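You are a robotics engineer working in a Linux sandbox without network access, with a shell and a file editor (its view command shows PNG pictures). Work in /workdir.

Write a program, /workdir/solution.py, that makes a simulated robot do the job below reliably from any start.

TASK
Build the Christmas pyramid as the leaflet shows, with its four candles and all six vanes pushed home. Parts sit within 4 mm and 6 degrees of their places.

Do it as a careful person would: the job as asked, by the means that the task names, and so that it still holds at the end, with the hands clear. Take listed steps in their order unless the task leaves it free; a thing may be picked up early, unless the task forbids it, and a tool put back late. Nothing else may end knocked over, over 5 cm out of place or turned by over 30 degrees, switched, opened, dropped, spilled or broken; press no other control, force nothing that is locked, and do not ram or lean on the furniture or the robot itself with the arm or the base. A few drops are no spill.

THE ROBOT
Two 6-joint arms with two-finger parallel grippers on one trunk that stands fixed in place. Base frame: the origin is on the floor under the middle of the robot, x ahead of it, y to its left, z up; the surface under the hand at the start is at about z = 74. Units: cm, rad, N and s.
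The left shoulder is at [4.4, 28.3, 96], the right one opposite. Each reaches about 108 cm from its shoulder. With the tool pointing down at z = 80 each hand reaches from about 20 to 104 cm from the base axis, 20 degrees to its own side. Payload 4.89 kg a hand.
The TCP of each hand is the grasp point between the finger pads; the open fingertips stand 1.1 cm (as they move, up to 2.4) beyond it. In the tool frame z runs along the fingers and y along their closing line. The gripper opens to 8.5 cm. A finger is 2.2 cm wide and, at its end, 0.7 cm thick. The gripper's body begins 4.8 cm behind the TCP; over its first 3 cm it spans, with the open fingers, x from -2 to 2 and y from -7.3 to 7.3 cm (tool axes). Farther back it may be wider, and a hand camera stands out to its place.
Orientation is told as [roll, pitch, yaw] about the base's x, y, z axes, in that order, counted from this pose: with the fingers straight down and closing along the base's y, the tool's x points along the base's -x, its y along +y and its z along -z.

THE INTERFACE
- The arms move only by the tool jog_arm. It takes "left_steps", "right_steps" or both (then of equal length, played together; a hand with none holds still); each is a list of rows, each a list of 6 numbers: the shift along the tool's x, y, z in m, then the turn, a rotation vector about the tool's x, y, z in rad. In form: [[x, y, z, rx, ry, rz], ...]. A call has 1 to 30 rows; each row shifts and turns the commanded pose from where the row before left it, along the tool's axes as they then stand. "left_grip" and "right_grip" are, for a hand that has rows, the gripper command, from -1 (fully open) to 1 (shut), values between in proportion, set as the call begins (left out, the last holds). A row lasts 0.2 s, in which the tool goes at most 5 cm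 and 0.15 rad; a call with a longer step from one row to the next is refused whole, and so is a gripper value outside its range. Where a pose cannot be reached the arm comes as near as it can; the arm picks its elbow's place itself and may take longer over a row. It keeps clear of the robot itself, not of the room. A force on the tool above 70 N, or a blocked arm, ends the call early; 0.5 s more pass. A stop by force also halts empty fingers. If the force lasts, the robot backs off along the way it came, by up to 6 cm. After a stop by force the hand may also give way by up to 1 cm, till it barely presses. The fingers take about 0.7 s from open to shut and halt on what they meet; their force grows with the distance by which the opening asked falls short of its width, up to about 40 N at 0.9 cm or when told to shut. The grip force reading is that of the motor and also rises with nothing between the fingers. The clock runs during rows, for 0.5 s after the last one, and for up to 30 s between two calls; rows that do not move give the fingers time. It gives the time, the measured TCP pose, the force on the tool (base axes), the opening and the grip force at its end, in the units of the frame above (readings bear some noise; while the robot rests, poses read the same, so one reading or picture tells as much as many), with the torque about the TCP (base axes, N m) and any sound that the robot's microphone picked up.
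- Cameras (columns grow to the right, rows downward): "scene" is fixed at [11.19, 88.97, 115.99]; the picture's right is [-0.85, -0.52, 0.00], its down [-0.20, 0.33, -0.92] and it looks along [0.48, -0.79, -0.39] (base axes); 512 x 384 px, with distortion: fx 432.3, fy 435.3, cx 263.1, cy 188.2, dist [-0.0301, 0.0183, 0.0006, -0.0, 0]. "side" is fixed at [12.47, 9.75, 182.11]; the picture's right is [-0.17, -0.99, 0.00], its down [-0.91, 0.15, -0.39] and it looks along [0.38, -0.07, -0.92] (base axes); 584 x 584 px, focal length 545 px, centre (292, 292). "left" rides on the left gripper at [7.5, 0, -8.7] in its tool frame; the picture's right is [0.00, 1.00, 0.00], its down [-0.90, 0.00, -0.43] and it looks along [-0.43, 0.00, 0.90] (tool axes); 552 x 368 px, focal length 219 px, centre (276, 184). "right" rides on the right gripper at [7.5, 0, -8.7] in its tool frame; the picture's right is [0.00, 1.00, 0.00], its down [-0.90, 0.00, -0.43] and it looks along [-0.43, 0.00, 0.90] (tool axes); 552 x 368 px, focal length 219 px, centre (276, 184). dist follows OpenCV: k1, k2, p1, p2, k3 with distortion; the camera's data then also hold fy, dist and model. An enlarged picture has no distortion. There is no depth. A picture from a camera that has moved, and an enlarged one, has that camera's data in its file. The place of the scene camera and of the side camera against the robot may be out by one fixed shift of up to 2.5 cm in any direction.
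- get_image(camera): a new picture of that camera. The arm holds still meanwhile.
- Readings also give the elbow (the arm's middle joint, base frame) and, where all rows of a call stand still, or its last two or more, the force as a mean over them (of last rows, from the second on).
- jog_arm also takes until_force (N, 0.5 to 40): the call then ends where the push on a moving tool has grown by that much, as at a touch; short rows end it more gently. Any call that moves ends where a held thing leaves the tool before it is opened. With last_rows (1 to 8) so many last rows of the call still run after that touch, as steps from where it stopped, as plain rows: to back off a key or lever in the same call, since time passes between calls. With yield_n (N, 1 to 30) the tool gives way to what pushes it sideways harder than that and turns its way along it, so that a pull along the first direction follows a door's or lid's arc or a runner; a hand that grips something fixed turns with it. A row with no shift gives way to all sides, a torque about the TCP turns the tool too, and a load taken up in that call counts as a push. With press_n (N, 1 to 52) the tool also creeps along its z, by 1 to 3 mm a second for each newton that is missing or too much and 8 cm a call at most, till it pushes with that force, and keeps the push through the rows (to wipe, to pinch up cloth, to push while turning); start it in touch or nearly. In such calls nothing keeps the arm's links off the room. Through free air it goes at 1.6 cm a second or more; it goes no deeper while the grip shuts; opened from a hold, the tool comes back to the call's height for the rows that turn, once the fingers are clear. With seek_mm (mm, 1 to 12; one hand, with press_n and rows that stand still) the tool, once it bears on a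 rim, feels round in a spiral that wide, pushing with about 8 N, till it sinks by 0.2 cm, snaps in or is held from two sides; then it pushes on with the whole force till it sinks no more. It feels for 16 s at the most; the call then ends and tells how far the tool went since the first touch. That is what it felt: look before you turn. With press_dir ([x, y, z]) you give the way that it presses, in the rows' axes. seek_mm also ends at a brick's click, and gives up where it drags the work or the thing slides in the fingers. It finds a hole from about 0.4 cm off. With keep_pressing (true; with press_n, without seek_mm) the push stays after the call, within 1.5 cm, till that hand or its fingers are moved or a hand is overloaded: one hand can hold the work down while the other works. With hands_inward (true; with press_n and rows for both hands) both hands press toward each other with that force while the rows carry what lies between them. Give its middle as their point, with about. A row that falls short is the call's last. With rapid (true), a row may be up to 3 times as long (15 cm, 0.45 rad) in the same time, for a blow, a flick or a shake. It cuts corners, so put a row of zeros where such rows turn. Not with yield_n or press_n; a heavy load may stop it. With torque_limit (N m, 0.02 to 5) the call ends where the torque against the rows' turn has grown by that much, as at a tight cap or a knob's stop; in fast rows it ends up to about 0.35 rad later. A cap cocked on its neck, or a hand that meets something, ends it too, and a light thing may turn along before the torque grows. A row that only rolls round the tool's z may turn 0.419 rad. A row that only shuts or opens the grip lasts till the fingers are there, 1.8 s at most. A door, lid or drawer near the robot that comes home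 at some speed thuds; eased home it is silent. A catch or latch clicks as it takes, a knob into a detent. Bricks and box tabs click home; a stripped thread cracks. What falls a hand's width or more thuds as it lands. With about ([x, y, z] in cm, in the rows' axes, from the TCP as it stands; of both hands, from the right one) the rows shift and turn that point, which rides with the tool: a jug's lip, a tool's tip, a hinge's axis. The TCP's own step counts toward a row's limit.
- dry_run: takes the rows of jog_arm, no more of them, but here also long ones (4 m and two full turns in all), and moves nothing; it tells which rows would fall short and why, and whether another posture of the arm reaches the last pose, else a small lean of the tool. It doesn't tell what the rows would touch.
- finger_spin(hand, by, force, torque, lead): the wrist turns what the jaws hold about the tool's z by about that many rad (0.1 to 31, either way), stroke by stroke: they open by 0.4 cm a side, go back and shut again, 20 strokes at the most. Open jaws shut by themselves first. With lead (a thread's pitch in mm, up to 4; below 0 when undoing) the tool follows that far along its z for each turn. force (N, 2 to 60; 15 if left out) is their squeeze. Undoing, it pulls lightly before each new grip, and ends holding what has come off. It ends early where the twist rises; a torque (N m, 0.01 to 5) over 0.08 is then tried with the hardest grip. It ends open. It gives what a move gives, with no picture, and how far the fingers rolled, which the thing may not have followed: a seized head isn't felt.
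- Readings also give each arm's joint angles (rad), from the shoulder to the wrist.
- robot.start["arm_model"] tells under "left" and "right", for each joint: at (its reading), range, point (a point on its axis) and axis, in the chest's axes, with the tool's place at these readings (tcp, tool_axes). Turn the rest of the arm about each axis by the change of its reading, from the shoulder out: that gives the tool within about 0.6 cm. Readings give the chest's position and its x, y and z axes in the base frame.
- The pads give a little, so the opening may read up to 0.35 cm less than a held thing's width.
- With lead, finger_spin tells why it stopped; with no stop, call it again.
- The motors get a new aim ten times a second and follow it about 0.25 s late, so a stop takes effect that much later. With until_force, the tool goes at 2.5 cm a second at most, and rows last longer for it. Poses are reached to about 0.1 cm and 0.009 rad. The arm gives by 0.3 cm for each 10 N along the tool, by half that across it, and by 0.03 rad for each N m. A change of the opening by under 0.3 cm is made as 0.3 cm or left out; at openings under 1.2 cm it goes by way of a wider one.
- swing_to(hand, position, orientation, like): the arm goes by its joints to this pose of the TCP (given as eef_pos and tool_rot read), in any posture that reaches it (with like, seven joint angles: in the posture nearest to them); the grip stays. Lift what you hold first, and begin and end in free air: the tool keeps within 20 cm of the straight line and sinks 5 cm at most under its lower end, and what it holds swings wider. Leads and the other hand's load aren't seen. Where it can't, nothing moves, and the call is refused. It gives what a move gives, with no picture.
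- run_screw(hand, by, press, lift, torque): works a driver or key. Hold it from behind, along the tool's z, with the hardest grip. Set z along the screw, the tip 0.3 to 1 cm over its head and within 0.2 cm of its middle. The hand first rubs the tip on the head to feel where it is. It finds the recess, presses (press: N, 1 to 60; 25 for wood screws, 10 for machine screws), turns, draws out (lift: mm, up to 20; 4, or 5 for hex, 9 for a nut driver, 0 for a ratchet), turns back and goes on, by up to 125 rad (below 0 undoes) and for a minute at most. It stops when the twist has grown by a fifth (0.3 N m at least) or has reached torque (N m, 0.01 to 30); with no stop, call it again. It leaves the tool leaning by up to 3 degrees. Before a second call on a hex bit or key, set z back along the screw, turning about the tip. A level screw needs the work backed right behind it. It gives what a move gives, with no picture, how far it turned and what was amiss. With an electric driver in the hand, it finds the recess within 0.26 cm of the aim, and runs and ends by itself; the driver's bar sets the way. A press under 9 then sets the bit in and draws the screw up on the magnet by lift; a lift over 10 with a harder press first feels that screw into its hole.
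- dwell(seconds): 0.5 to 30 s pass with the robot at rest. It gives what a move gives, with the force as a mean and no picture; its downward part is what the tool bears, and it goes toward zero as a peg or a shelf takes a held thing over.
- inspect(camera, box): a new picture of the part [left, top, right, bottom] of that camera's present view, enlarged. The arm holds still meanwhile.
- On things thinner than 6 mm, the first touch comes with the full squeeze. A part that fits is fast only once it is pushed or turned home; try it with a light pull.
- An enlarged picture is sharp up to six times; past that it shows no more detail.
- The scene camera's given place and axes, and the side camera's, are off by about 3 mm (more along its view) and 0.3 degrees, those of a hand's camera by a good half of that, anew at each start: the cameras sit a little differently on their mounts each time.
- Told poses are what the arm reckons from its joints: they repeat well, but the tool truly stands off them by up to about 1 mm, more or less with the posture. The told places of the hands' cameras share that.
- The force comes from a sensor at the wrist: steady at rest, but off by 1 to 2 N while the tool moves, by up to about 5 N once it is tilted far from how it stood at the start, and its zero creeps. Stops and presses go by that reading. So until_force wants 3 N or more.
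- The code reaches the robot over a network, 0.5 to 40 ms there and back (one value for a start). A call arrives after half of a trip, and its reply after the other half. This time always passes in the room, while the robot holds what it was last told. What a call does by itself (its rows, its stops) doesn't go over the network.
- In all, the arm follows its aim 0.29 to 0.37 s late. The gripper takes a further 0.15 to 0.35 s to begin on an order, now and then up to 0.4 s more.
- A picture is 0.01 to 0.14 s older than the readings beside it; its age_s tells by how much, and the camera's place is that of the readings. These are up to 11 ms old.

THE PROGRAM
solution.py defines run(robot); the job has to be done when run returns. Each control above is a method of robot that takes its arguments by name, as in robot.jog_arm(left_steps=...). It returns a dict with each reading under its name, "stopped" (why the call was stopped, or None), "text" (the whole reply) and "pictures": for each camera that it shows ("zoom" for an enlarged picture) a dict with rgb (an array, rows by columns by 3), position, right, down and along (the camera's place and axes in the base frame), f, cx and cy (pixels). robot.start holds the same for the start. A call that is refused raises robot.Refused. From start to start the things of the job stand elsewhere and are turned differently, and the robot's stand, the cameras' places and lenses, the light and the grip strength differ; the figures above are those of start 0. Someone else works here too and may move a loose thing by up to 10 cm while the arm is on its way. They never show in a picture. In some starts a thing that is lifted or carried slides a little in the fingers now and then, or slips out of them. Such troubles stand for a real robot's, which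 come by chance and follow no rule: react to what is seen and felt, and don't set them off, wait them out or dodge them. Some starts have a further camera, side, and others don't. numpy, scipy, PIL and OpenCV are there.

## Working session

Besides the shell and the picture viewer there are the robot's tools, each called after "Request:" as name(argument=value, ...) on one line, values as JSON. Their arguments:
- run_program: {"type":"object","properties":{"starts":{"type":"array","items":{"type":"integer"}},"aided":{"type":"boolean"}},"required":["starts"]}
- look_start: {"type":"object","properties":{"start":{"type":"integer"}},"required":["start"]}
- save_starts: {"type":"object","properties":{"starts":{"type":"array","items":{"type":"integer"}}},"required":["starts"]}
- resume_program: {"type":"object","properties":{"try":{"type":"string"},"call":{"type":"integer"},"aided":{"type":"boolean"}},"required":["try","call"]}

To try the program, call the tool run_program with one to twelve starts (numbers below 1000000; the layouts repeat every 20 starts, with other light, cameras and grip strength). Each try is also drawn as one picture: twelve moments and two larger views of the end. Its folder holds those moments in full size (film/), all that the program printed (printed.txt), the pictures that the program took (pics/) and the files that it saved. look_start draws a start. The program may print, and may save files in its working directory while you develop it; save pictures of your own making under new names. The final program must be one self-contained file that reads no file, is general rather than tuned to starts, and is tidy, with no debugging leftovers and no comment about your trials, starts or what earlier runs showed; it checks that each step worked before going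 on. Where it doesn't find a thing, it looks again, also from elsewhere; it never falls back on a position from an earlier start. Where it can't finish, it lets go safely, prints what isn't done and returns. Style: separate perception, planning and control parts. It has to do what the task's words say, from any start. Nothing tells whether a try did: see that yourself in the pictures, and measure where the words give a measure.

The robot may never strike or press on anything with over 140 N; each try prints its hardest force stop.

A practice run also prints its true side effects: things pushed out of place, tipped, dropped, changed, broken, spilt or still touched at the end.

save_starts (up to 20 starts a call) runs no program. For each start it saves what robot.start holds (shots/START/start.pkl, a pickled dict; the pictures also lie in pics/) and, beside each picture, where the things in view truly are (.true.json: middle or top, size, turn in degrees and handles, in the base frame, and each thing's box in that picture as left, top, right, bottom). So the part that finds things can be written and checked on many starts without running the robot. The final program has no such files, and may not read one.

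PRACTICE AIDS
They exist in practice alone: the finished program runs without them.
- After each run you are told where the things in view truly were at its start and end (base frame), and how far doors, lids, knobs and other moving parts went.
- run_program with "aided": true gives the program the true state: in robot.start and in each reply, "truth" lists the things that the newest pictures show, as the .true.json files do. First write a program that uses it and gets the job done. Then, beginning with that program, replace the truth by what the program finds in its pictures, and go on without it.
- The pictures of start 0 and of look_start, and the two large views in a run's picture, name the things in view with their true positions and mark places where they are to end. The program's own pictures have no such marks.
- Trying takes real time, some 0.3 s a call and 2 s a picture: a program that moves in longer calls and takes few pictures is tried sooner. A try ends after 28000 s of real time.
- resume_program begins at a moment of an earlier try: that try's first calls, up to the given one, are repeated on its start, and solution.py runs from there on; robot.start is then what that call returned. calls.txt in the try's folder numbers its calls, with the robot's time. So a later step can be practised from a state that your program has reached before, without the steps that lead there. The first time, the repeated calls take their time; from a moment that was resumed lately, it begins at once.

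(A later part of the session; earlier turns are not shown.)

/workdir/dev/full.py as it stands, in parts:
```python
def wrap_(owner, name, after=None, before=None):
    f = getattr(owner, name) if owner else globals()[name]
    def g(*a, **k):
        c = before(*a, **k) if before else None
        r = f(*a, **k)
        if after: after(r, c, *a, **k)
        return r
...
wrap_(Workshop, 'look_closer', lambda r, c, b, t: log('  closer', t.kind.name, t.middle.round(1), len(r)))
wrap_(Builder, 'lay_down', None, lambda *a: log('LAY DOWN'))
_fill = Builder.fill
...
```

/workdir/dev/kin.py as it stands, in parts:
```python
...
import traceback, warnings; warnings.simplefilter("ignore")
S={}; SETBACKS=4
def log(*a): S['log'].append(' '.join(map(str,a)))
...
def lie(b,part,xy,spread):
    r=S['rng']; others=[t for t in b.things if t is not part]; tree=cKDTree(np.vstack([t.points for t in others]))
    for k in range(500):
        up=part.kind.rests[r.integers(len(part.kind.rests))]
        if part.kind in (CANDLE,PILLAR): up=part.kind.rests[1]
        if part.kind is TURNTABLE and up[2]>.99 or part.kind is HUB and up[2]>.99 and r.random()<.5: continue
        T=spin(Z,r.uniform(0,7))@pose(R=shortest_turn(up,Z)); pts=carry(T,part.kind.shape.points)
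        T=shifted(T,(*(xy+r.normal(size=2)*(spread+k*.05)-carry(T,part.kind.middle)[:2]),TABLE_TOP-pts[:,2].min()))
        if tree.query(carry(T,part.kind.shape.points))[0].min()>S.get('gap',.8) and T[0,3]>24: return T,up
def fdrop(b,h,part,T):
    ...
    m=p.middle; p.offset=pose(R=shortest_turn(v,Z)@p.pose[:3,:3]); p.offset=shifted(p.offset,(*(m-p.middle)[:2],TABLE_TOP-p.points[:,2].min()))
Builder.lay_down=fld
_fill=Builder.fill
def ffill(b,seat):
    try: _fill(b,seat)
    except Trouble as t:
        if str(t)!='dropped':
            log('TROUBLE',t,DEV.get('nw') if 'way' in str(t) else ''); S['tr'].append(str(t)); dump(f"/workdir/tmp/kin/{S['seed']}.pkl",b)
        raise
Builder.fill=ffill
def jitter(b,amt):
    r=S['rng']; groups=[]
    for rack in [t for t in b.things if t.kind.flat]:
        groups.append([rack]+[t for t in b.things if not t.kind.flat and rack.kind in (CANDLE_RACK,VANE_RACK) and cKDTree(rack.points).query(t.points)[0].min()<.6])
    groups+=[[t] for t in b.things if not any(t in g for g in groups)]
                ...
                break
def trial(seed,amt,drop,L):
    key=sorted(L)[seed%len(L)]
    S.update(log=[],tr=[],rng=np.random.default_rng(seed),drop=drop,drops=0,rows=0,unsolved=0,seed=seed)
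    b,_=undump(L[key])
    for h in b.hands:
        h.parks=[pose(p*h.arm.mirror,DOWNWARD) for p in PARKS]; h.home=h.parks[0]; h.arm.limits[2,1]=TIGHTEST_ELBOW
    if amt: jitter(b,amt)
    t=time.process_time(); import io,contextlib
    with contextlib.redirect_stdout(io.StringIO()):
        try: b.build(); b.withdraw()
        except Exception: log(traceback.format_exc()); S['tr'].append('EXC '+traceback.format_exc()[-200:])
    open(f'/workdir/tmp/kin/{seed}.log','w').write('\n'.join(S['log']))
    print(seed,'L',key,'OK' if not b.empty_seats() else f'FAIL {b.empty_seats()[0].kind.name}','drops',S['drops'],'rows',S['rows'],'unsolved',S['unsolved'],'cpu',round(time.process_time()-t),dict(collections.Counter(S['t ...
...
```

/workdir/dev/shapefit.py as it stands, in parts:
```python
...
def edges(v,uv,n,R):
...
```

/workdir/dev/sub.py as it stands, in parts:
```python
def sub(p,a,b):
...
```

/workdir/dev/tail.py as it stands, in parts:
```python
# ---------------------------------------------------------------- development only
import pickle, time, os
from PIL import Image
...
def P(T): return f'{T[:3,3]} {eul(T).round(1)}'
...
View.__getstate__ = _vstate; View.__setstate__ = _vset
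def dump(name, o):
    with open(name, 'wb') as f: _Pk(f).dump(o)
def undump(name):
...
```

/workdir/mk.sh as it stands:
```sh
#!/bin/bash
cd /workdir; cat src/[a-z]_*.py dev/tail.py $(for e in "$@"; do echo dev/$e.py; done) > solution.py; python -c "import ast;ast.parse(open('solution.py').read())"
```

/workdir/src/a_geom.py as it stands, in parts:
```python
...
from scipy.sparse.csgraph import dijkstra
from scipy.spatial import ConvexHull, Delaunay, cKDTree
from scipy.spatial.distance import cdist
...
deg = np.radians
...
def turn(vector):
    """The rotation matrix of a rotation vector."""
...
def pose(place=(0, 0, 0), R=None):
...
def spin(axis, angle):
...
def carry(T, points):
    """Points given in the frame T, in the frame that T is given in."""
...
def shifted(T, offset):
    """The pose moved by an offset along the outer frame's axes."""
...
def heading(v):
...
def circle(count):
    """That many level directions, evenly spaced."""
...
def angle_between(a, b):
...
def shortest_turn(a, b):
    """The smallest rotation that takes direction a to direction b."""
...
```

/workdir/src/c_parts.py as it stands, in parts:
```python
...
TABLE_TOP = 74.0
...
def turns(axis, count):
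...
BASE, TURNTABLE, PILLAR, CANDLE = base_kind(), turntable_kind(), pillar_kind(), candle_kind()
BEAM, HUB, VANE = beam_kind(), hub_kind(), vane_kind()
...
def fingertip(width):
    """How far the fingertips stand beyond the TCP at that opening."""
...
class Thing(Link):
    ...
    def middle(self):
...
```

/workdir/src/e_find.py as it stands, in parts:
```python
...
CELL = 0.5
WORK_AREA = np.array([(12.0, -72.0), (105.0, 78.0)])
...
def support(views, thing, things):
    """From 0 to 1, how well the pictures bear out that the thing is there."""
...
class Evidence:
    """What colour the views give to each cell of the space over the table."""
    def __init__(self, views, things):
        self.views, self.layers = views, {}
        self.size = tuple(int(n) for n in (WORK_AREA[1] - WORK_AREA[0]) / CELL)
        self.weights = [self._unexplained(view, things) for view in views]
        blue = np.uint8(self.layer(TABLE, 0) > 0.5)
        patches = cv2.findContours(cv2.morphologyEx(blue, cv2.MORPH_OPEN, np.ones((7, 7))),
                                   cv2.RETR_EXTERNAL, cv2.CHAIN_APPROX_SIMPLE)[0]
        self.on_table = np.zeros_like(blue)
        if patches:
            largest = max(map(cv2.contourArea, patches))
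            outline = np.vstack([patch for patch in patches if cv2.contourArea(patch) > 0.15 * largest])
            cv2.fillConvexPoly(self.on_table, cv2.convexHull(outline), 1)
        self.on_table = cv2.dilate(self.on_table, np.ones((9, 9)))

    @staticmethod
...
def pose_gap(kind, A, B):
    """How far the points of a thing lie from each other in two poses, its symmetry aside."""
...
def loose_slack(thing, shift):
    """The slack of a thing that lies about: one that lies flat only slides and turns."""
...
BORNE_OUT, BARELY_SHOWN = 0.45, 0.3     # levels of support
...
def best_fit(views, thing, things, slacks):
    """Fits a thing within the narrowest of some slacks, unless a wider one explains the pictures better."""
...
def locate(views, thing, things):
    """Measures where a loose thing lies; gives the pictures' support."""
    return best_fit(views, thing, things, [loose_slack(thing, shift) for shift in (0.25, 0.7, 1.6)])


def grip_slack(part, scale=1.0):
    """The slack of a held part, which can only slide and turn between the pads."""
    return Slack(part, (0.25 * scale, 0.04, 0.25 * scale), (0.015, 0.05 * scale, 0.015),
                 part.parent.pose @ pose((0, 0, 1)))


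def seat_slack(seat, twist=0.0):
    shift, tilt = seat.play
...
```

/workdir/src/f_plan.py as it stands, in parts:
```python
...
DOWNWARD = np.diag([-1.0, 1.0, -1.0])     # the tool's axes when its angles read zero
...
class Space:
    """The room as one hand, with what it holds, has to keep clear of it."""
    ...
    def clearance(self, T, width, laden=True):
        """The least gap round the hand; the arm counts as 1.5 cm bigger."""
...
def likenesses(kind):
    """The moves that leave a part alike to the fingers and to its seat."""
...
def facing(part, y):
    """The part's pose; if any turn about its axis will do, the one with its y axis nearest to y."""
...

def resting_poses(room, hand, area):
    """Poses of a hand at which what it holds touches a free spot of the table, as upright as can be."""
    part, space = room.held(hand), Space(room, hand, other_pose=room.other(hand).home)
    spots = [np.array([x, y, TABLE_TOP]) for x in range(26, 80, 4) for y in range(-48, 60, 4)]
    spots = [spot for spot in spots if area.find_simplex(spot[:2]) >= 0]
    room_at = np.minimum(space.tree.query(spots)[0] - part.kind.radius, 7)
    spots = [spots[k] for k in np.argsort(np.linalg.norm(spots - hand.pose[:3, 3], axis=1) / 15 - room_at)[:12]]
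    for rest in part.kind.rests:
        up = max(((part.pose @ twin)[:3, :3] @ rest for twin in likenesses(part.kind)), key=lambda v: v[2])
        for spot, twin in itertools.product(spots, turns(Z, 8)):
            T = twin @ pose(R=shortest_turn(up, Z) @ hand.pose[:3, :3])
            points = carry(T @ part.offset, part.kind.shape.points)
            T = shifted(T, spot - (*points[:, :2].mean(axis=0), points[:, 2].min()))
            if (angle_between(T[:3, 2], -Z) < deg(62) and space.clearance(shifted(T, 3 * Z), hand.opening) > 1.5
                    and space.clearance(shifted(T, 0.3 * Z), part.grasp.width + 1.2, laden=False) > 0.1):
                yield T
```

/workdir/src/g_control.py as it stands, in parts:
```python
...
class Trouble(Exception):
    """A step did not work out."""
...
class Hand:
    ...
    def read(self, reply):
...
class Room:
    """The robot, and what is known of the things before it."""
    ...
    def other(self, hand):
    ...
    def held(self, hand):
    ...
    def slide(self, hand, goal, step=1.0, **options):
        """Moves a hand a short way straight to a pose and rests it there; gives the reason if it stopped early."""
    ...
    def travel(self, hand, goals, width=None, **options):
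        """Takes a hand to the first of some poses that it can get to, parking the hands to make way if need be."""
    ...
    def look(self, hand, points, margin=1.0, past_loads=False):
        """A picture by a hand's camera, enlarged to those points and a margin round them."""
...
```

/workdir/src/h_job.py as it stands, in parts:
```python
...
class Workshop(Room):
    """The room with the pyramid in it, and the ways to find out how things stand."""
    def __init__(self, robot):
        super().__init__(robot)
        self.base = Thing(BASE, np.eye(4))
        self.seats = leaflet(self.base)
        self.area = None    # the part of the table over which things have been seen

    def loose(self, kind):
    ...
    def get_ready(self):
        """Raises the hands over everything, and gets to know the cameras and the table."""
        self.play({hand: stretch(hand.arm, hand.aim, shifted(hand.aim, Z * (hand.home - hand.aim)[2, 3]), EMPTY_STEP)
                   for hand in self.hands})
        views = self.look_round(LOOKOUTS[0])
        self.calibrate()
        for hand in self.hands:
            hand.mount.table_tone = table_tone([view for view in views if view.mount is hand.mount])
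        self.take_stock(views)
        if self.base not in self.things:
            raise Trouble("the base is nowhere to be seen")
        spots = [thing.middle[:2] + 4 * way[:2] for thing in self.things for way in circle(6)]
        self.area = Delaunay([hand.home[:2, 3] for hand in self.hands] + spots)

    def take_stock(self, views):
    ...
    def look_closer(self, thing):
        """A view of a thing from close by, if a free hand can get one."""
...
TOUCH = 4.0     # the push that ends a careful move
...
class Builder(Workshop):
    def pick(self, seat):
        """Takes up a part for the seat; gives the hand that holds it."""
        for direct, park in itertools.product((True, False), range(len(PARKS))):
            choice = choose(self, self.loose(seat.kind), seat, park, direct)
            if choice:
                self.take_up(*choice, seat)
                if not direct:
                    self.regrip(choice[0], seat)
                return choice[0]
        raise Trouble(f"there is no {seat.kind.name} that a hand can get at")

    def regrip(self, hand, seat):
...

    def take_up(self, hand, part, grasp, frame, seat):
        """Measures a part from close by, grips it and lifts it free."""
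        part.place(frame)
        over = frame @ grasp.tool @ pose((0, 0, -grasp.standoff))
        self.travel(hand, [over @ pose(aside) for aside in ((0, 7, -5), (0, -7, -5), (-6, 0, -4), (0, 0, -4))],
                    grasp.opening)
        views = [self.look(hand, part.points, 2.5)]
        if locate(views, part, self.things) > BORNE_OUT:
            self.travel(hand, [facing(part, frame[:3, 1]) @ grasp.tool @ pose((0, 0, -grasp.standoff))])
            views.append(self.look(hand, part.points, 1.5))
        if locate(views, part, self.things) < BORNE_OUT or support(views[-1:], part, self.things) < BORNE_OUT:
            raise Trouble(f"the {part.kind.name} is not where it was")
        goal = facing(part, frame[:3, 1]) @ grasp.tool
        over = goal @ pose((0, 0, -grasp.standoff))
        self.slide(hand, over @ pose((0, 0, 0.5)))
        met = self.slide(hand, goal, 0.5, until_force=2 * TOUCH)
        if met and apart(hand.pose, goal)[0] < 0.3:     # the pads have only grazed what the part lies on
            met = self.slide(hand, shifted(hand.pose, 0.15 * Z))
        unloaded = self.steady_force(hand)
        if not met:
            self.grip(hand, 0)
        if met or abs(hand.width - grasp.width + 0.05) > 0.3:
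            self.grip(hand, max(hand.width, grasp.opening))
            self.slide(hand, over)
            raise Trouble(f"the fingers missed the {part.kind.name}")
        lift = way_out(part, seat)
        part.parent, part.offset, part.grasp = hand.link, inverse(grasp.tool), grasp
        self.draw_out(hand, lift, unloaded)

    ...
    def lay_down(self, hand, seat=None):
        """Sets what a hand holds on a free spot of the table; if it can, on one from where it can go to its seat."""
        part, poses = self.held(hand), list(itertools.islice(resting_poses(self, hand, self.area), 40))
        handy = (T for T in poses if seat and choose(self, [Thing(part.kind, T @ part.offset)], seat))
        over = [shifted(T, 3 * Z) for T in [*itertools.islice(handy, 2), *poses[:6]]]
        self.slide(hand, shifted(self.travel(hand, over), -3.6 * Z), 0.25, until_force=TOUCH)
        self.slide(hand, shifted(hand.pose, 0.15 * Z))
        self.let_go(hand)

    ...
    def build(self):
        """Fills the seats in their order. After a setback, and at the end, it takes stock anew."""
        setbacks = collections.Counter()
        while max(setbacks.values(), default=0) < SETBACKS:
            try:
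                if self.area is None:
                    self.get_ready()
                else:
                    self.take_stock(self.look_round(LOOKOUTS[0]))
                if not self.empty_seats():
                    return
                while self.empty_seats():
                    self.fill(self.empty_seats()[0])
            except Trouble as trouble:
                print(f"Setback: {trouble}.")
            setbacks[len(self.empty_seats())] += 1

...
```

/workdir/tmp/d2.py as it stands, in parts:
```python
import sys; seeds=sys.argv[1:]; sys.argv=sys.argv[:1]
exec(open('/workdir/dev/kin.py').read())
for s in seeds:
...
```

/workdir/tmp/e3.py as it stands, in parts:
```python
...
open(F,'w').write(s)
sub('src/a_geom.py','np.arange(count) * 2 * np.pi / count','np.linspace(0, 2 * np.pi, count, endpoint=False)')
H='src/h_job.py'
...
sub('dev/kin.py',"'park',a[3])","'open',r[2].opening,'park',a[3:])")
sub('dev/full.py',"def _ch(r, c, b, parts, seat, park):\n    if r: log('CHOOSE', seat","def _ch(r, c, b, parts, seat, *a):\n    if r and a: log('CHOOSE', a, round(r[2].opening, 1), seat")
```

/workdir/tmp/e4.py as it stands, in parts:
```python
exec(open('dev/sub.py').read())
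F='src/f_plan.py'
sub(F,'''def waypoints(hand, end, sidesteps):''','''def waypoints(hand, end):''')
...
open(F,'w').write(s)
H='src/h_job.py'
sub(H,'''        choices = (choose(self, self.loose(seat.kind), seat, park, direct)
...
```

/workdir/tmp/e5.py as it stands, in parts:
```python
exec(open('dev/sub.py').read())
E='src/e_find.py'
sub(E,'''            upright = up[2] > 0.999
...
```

View /workdir/tmp/a.png

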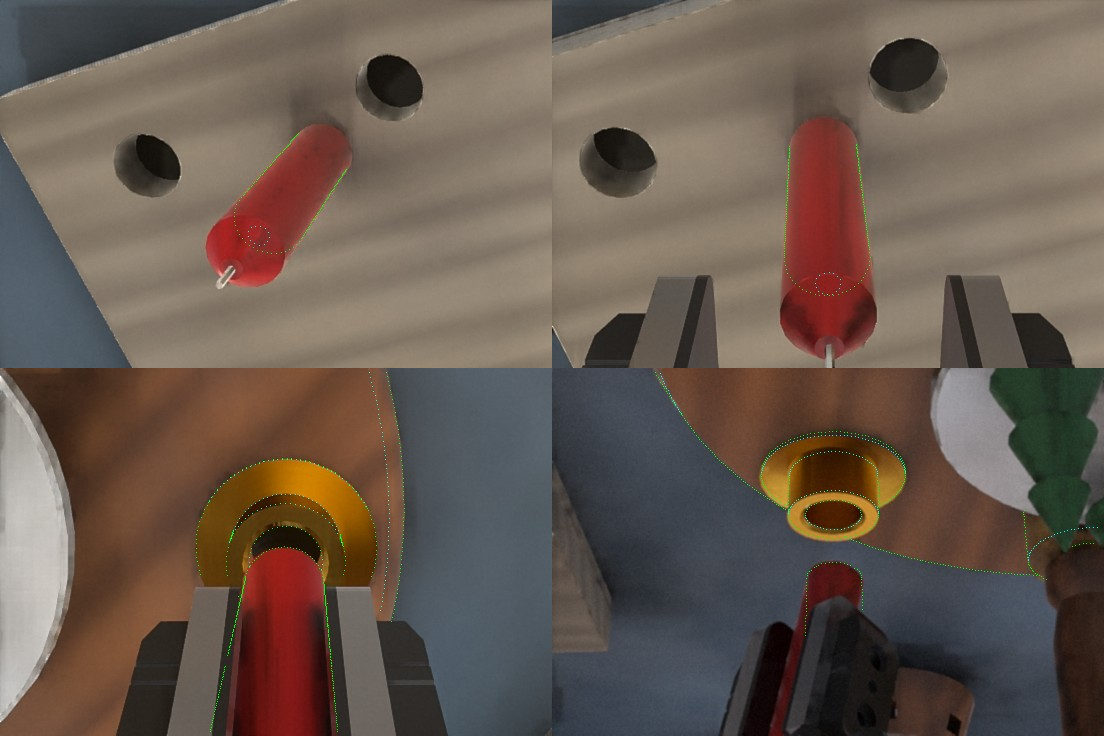

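```bash
cd /workdir; cat > tmp/e6.py <<'EOF'
exec(open('dev/sub.py').read())
E='src/e_find.py'; F='src/f_plan.py'; H='src/h_job.py'
sub(E,'''        self.on_table = cv2.dilate(self.on_table, np.ones((9, 9)))
''','''        self.inland = CELL * cv2.distanceTransform(np.pad(self.on_table, 1), cv2.DIST_L2, 3)[1:-1, 1:-1]
        self.on_table = cv2.dilate(self.on_table, np.ones((9, 9)))

    def is_on_table(self, points, margin):
        """Whether all the points lie over the table, that far from its edges."""
        i, j = np.clip(np.rint((points[:, :2] - WORK_AREA[0]) / CELL).astype(int), 0, np.subtract(self.size, 1)).T
        return self.inland[j, i].min() > margin
''')
sub(E,'''    """Measures where a loose thing lies; gives the pictures' support."""
    return best_fit(views, thing, things, [loose_slack(thing, shift) for shift in (0.25, 0.7, 1.6)])
''','''    """Measures where a loose thing lies; gives the pictures' support.

    From afar a rod looks much the same end for end, and in its rack or on top of it, so these are tried too.
    """
    slacks = [loose_slack(thing, shift) for shift in (0.25, 0.7, 1.6)]
    if thing.kind in (CANDLE, PILLAR):
        flip = pose(thing.kind.middle) @ spin(X, np.pi) @ pose(-thing.kind.middle)
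        thing.offset = shifted(thing.pose, 1.6 * Z) if thing.pose[2, 2] > 0.9 else thing.pose @ flip
        slacks.append(loose_slack(thing, 0.7))
    return best_fit(views, thing, things, slacks)
''')
s=open(F).read()
a=s.index('def resting_poses(')
s=s[:a]+'''def resting_poses(room, hand):
    """Poses of a hand at which what it holds rests on a free spot of the table, as upright as can be."""
    part, space = room.held(hand), Space(room, hand, other_pose=room.other(hand).home)
    spots = np.array(list(itertools.product(range(26, 92, 4), range(-48, 64, 4), [TABLE_TOP])))
    spots = spots[[room.table.is_on_table(spot[None], part.kind.radius + 4) for spot in spots]]
    room_at = np.minimum(space.tree.query(spots)[0] - part.kind.radius, 7)
    spots = spots[np.argsort(np.linalg.norm(spots - hand.pose[:3, 3], axis=1) / 15 - room_at)[:12]]
    for rest in part.kind.rests:
        up = max(((part.pose @ twin)[:3, :3] @ rest for twin in likenesses(part.kind)), key=lambda v: v[2])
        for spot, twin in itertools.product(spots, turns(Z, 8)):
            T = twin @ pose(R=shortest_turn(up, Z) @ hand.pose[:3, :3])
            points = carry(T @ part.offset, part.kind.shape.points)
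            T = shifted(T, spot - (*points[:, :2].mean(axis=0), points[:, 2].min()))
            if (angle_between(T[:3, 2], -Z) < deg(62) and space.clearance(shifted(T, 3 * Z), hand.opening) > 1.5
                    and space.clearance(shifted(T, 0.3 * Z), part.grasp.width + 1.2, laden=False) > 0.1):
                yield T


def best_drag(room, part):
    """The hand, its pose with the shut fingertips on a lying part, and the level move that gives the part most room."""
    points, best = part.points, (0.0,)
    near = points[np.linalg.norm((points - part.middle)[:, :2], axis=1) < 0.8]
    top = (*part.middle[:2], near[:, 2].max())
    for hand in room.hands:
        space = Space(room, hand, [part], room.other(hand).home)
        for way in 6 * circle(24):
            gaps = [space.tree.query(points + share * way)[0].min() for share in (0, 0.15, 0.3, 0.6, 1)]
            if min(gaps) < gaps[0] - 0.15 or sum(gaps) <= best[0] or not room.table.is_on_table(points + way, 4):
                continue
            for lean, yaw in itertools.product(deg([0, 25, -25]), deg([0, 180, 90, -90, 45, -45, 135, -135])):
                R = turn(Z * (heading(way) + yaw)) @ DOWNWARD @ turn(Y * lean)
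                T = pose(top, R) @ pose((0, 0, -fingertip(0)))
                if all(space.clearance(shifted(T, offset), 0.0) > 0.1 for offset in (0 * Z, way / 2, way, 2 * Z)):
                    best = (sum(gaps), hand, T, way)
                    break
    return best[1:]
'''
open(F,'w').write(s)
sub(H,"        self.area = None    # the part of the table over which things have been seen\n","        self.table = None   # the evidence of where the table is\n")
sub(H,'''        spots = [thing.middle[:2] + 4 * way[:2] for thing in self.things for way in circle(6)]
        self.area = Delaunay([hand.home[:2, 3] for hand in self.hands] + spots)
''','''        self.table = Evidence(views, [])
''')
sub(H,"if self.area is None:","if self.table is None:")
sub('src/a_geom.py',"ConvexHull, Delaunay, cKDTree","ConvexHull, cKDTree")
sub(H,"resting_poses(self, hand, self.area)","resting_poses(self, hand)")
sub(H,'''        self.slide(hand, shifted(self.travel(hand, over), -3.6 * Z), 0.25, until_force=TOUCH)
''','''        if not self.slide(hand, shifted(self.travel(hand, over), -4.2 * Z), 0.25, until_force=TOUCH):
            self.slide(hand, shifted(hand.aim, 4.2 * Z))
            raise Trouble(f"the {part.kind.name} found nothing to rest on")
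''')
sub(H,'''        raise Trouble(f"there is no {seat.kind.name} that a hand can get at")
''','''        for part in self.loose(seat.kind)[:1]:
            self.clear(part)
        raise Trouble(f"there is no {seat.kind.name} that a hand can get at")

    def clear(self, part):
        """Has a closer look at a part that seems hemmed in; if it does lie so, drags it to where there is room."""
        known, views = part.pose, self.look_closer(part)
        if views and (locate(views, part, self.things) < BORNE_OUT or pose_gap(part.kind, known, part.pose) > 1.0):
            return
        drag = part.points[:, 2].max() < TABLE_TOP + 4.5 and best_drag(self, part)
        if drag:
            hand, touch, way = drag
            self.travel(hand, [shifted(touch, 2 * Z)], 0.01)
            if self.slide(hand, shifted(touch, -0.6 * Z), 0.25, until_force=TOUCH):
                self.slide(hand, shifted(hand.aim, way), 0.4, press_n=TOUCH)
            self.slide(hand, shifted(hand.pose, 2.5 * Z))
''')
sub(H,'''        if locate(views, part, self.things) > BORNE_OUT:
            self.travel(hand, [facing(part, frame[:3, 1]) @ grasp.tool @ pose((0, 0, -grasp.standoff))])
            views.append(self.look(hand, part.points, 1.5))
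        if locate(views, part, self.things) < BORNE_OUT or support(views[-1:], part, self.things) < BORNE_OUT:
            raise Trouble(f"the {part.kind.name} is not where it was")
''','''        self.find_again(views, part, frame)
        self.travel(hand, [facing(part, frame[:3, 1]) @ grasp.tool @ pose((0, 0, -grasp.standoff))])
        self.find_again(views + [self.look(hand, part.points, 1.5)], part, frame)
''')
sub(H,'''    def take_up(self,''','''    def find_again(self, views, part, frame):
        """Measures a loose part, which has to be near that frame and to show in the newest view."""
        if (locate(views, part, self.things) < BORNE_OUT or support(views[-1:], part, self.things) < BORNE_OUT
                or pose_gap(part.kind, frame, facing(part, frame[:3, 1])) > 4.0):
            raise Trouble(f"the {part.kind.name} is not where it was")

    def take_up(self,''')
# dev
sub('dev/kin.py',"    if amt: jitter(b,amt)","    b.table=TABLES[key]\n    if amt: jitter(b,amt)")
sub('dev/kin.py',"def trial(seed,amt,drop,L):\n    key=sorted(L)[seed%len(L)]\n","TABLES={}\ndef trial(seed,amt,drop,L):\n    key=sorted(L)[seed%len(L)]\n    if key not in TABLES: TABLES[key]=Evidence(undump(sorted(glob.glob(os.path.dirname(L[key])+'/k0*.pkl'))[0])[0],[])\n")
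sub('dev/kin.py',"Builder.lay_down=fld","""Builder.lay_down=fld
_slide=Room.slide
def fslide(b,h,goal,*a,**k):
    p=b.held(h)
    if 'press_n' in k and S.get('dragged'): q=S.pop('dragged'); q.offset=shifted(q.offset,(goal-h.aim)[:3,3]*(.35 if q.kind.round else 1)); log('DRAG',q.middle.round(1))
    if k.get('until_force') and (goal-h.aim)[2,3]<0 and (S.get('dragged') or p and (low:=carry(goal@p.offset,p.kind.shape.points)[:,2].min())<TABLE_TOP-.5):
        _slide(b,h,shifted(goal,Z*(.6 if S.get('dragged') else TABLE_TOP-low)),*a); return 'touch'
    return _slide(b,h,goal,*a,**k)
Room.slide=fslide
_bd=best_drag
def best_drag(b,p):
    r=_bd(b,p); S['dragged']=r and p; return r
Workshop.look_closer=lambda *a:[]""")
sub('dev/kin.py',"and T[0,3]>24: return","and b.table.is_on_table(carry(T,part.kind.shape.points),2): return")
sub('dev/kin.py',"S.get('gap',.8)","S.get('gap',.2)")
sub('dev/kin.py',"        if part.kind in (CANDLE,PILLAR): up","        if part.kind is BEAM: up=Z\n        if part.kind in (CANDLE,PILLAR): up")
sub('dev/kin.py',"SETBACKS=4","SETBACKS=6")
sub('dev/tail.py',"def dump(name, o):","Evidence.__getstate__ = lambda e: {k: e.__dict__[k] for k in ('inland', 'size')}\ndef dump(name, o):")
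sub('dev/full.py',"wrap_(Builder, 'lay_down'","wrap_(None, 'best_drag', lambda r, c, b, p: log('DRAG', p.kind.name, p.middle.round(1), r and (r[0].side, P(r[1]), r[2].round(1))))\nwrap_(Builder, 'lay_down'")
sub('dev/tail.py',"import pickle, time, os","import pickle, time, os, warnings\nwarnings.filterwarnings('ignore', message='Gimbal')")
EOF
python tmp/e6.py; (timeout 570 python dev/kin.py 300:312 0 0.1 > tmp/k0.txt 2>&1 &  timeout 570 python dev/kin.py 312:324 0 0.1 > tmp/k1.txt 2>&1; wait); cat tmp/k0.txt tmp/k1.txt | sed 's/unsolved 0 //; s/that a hand can get at//; s/rows [0-9]* //' | cut -c1-250
```

```text
300 L 3 OK drops 0 cpu 20 {}
301 L 4 OK drops 3 cpu 47 {'there is no candle ': 1, 'the candle needs another grip': 1}
302 L 5 OK drops 0 cpu 19 {}
303 L 6 OK drops 1 cpu 20 {'the vane needs another grip': 1}
304 L 7 OK drops 1 cpu 20 {}
305 L 8 OK drops 2 cpu 39 {'there is no candle ': 1}
306 L 9 OK drops 3 cpu 88 {'there is no pillar ': 2, 'there is no candle that a hand can get at': 2}
307 L 10 OK drops 0 cpu 17 {}
308 L 0 OK drops 3 cpu 35 {'the candle needs another grip': 1, 'the vane needs another grip': 1}
309 L 1 FAIL pillar drops 2 cpu 78 {'the left hand finds no free way': 4}
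310 L 2 FAIL turntable drops 0 cpu 2 {'the fingers missed the turntable': 6}
311 L 3 FAIL turntable drops 0 cpu 4 {'the fingers missed the turntable': 6}
312 L 4 OK drops 3 cpu 32 {}
313 L 5 FAIL hub drops 1 cpu 23 {'there is no hub ': 5}
314 L 6 OK drops 0 cpu 19 {}
315 L 7 FAIL hub drops 2 cpu 13 {'there is no hub ': 5}
316 L 8 OK drops 1 cpu 36 {'the pillar needs another grip': 1}
317 L 9 OK drops 0 cpu 21 {}
318 L 10 OK drops 0 cpu 16 {}
319 L 0 OK drops 1 cpu 17 {}
320 L 1 OK drops 1 cpu 19 {}
321 L 2 OK drops 0 cpu 19 {}
322 L 3 OK drops 0 cpu 19 {}
323 L 4 OK drops 1 cpu 23 {}
```

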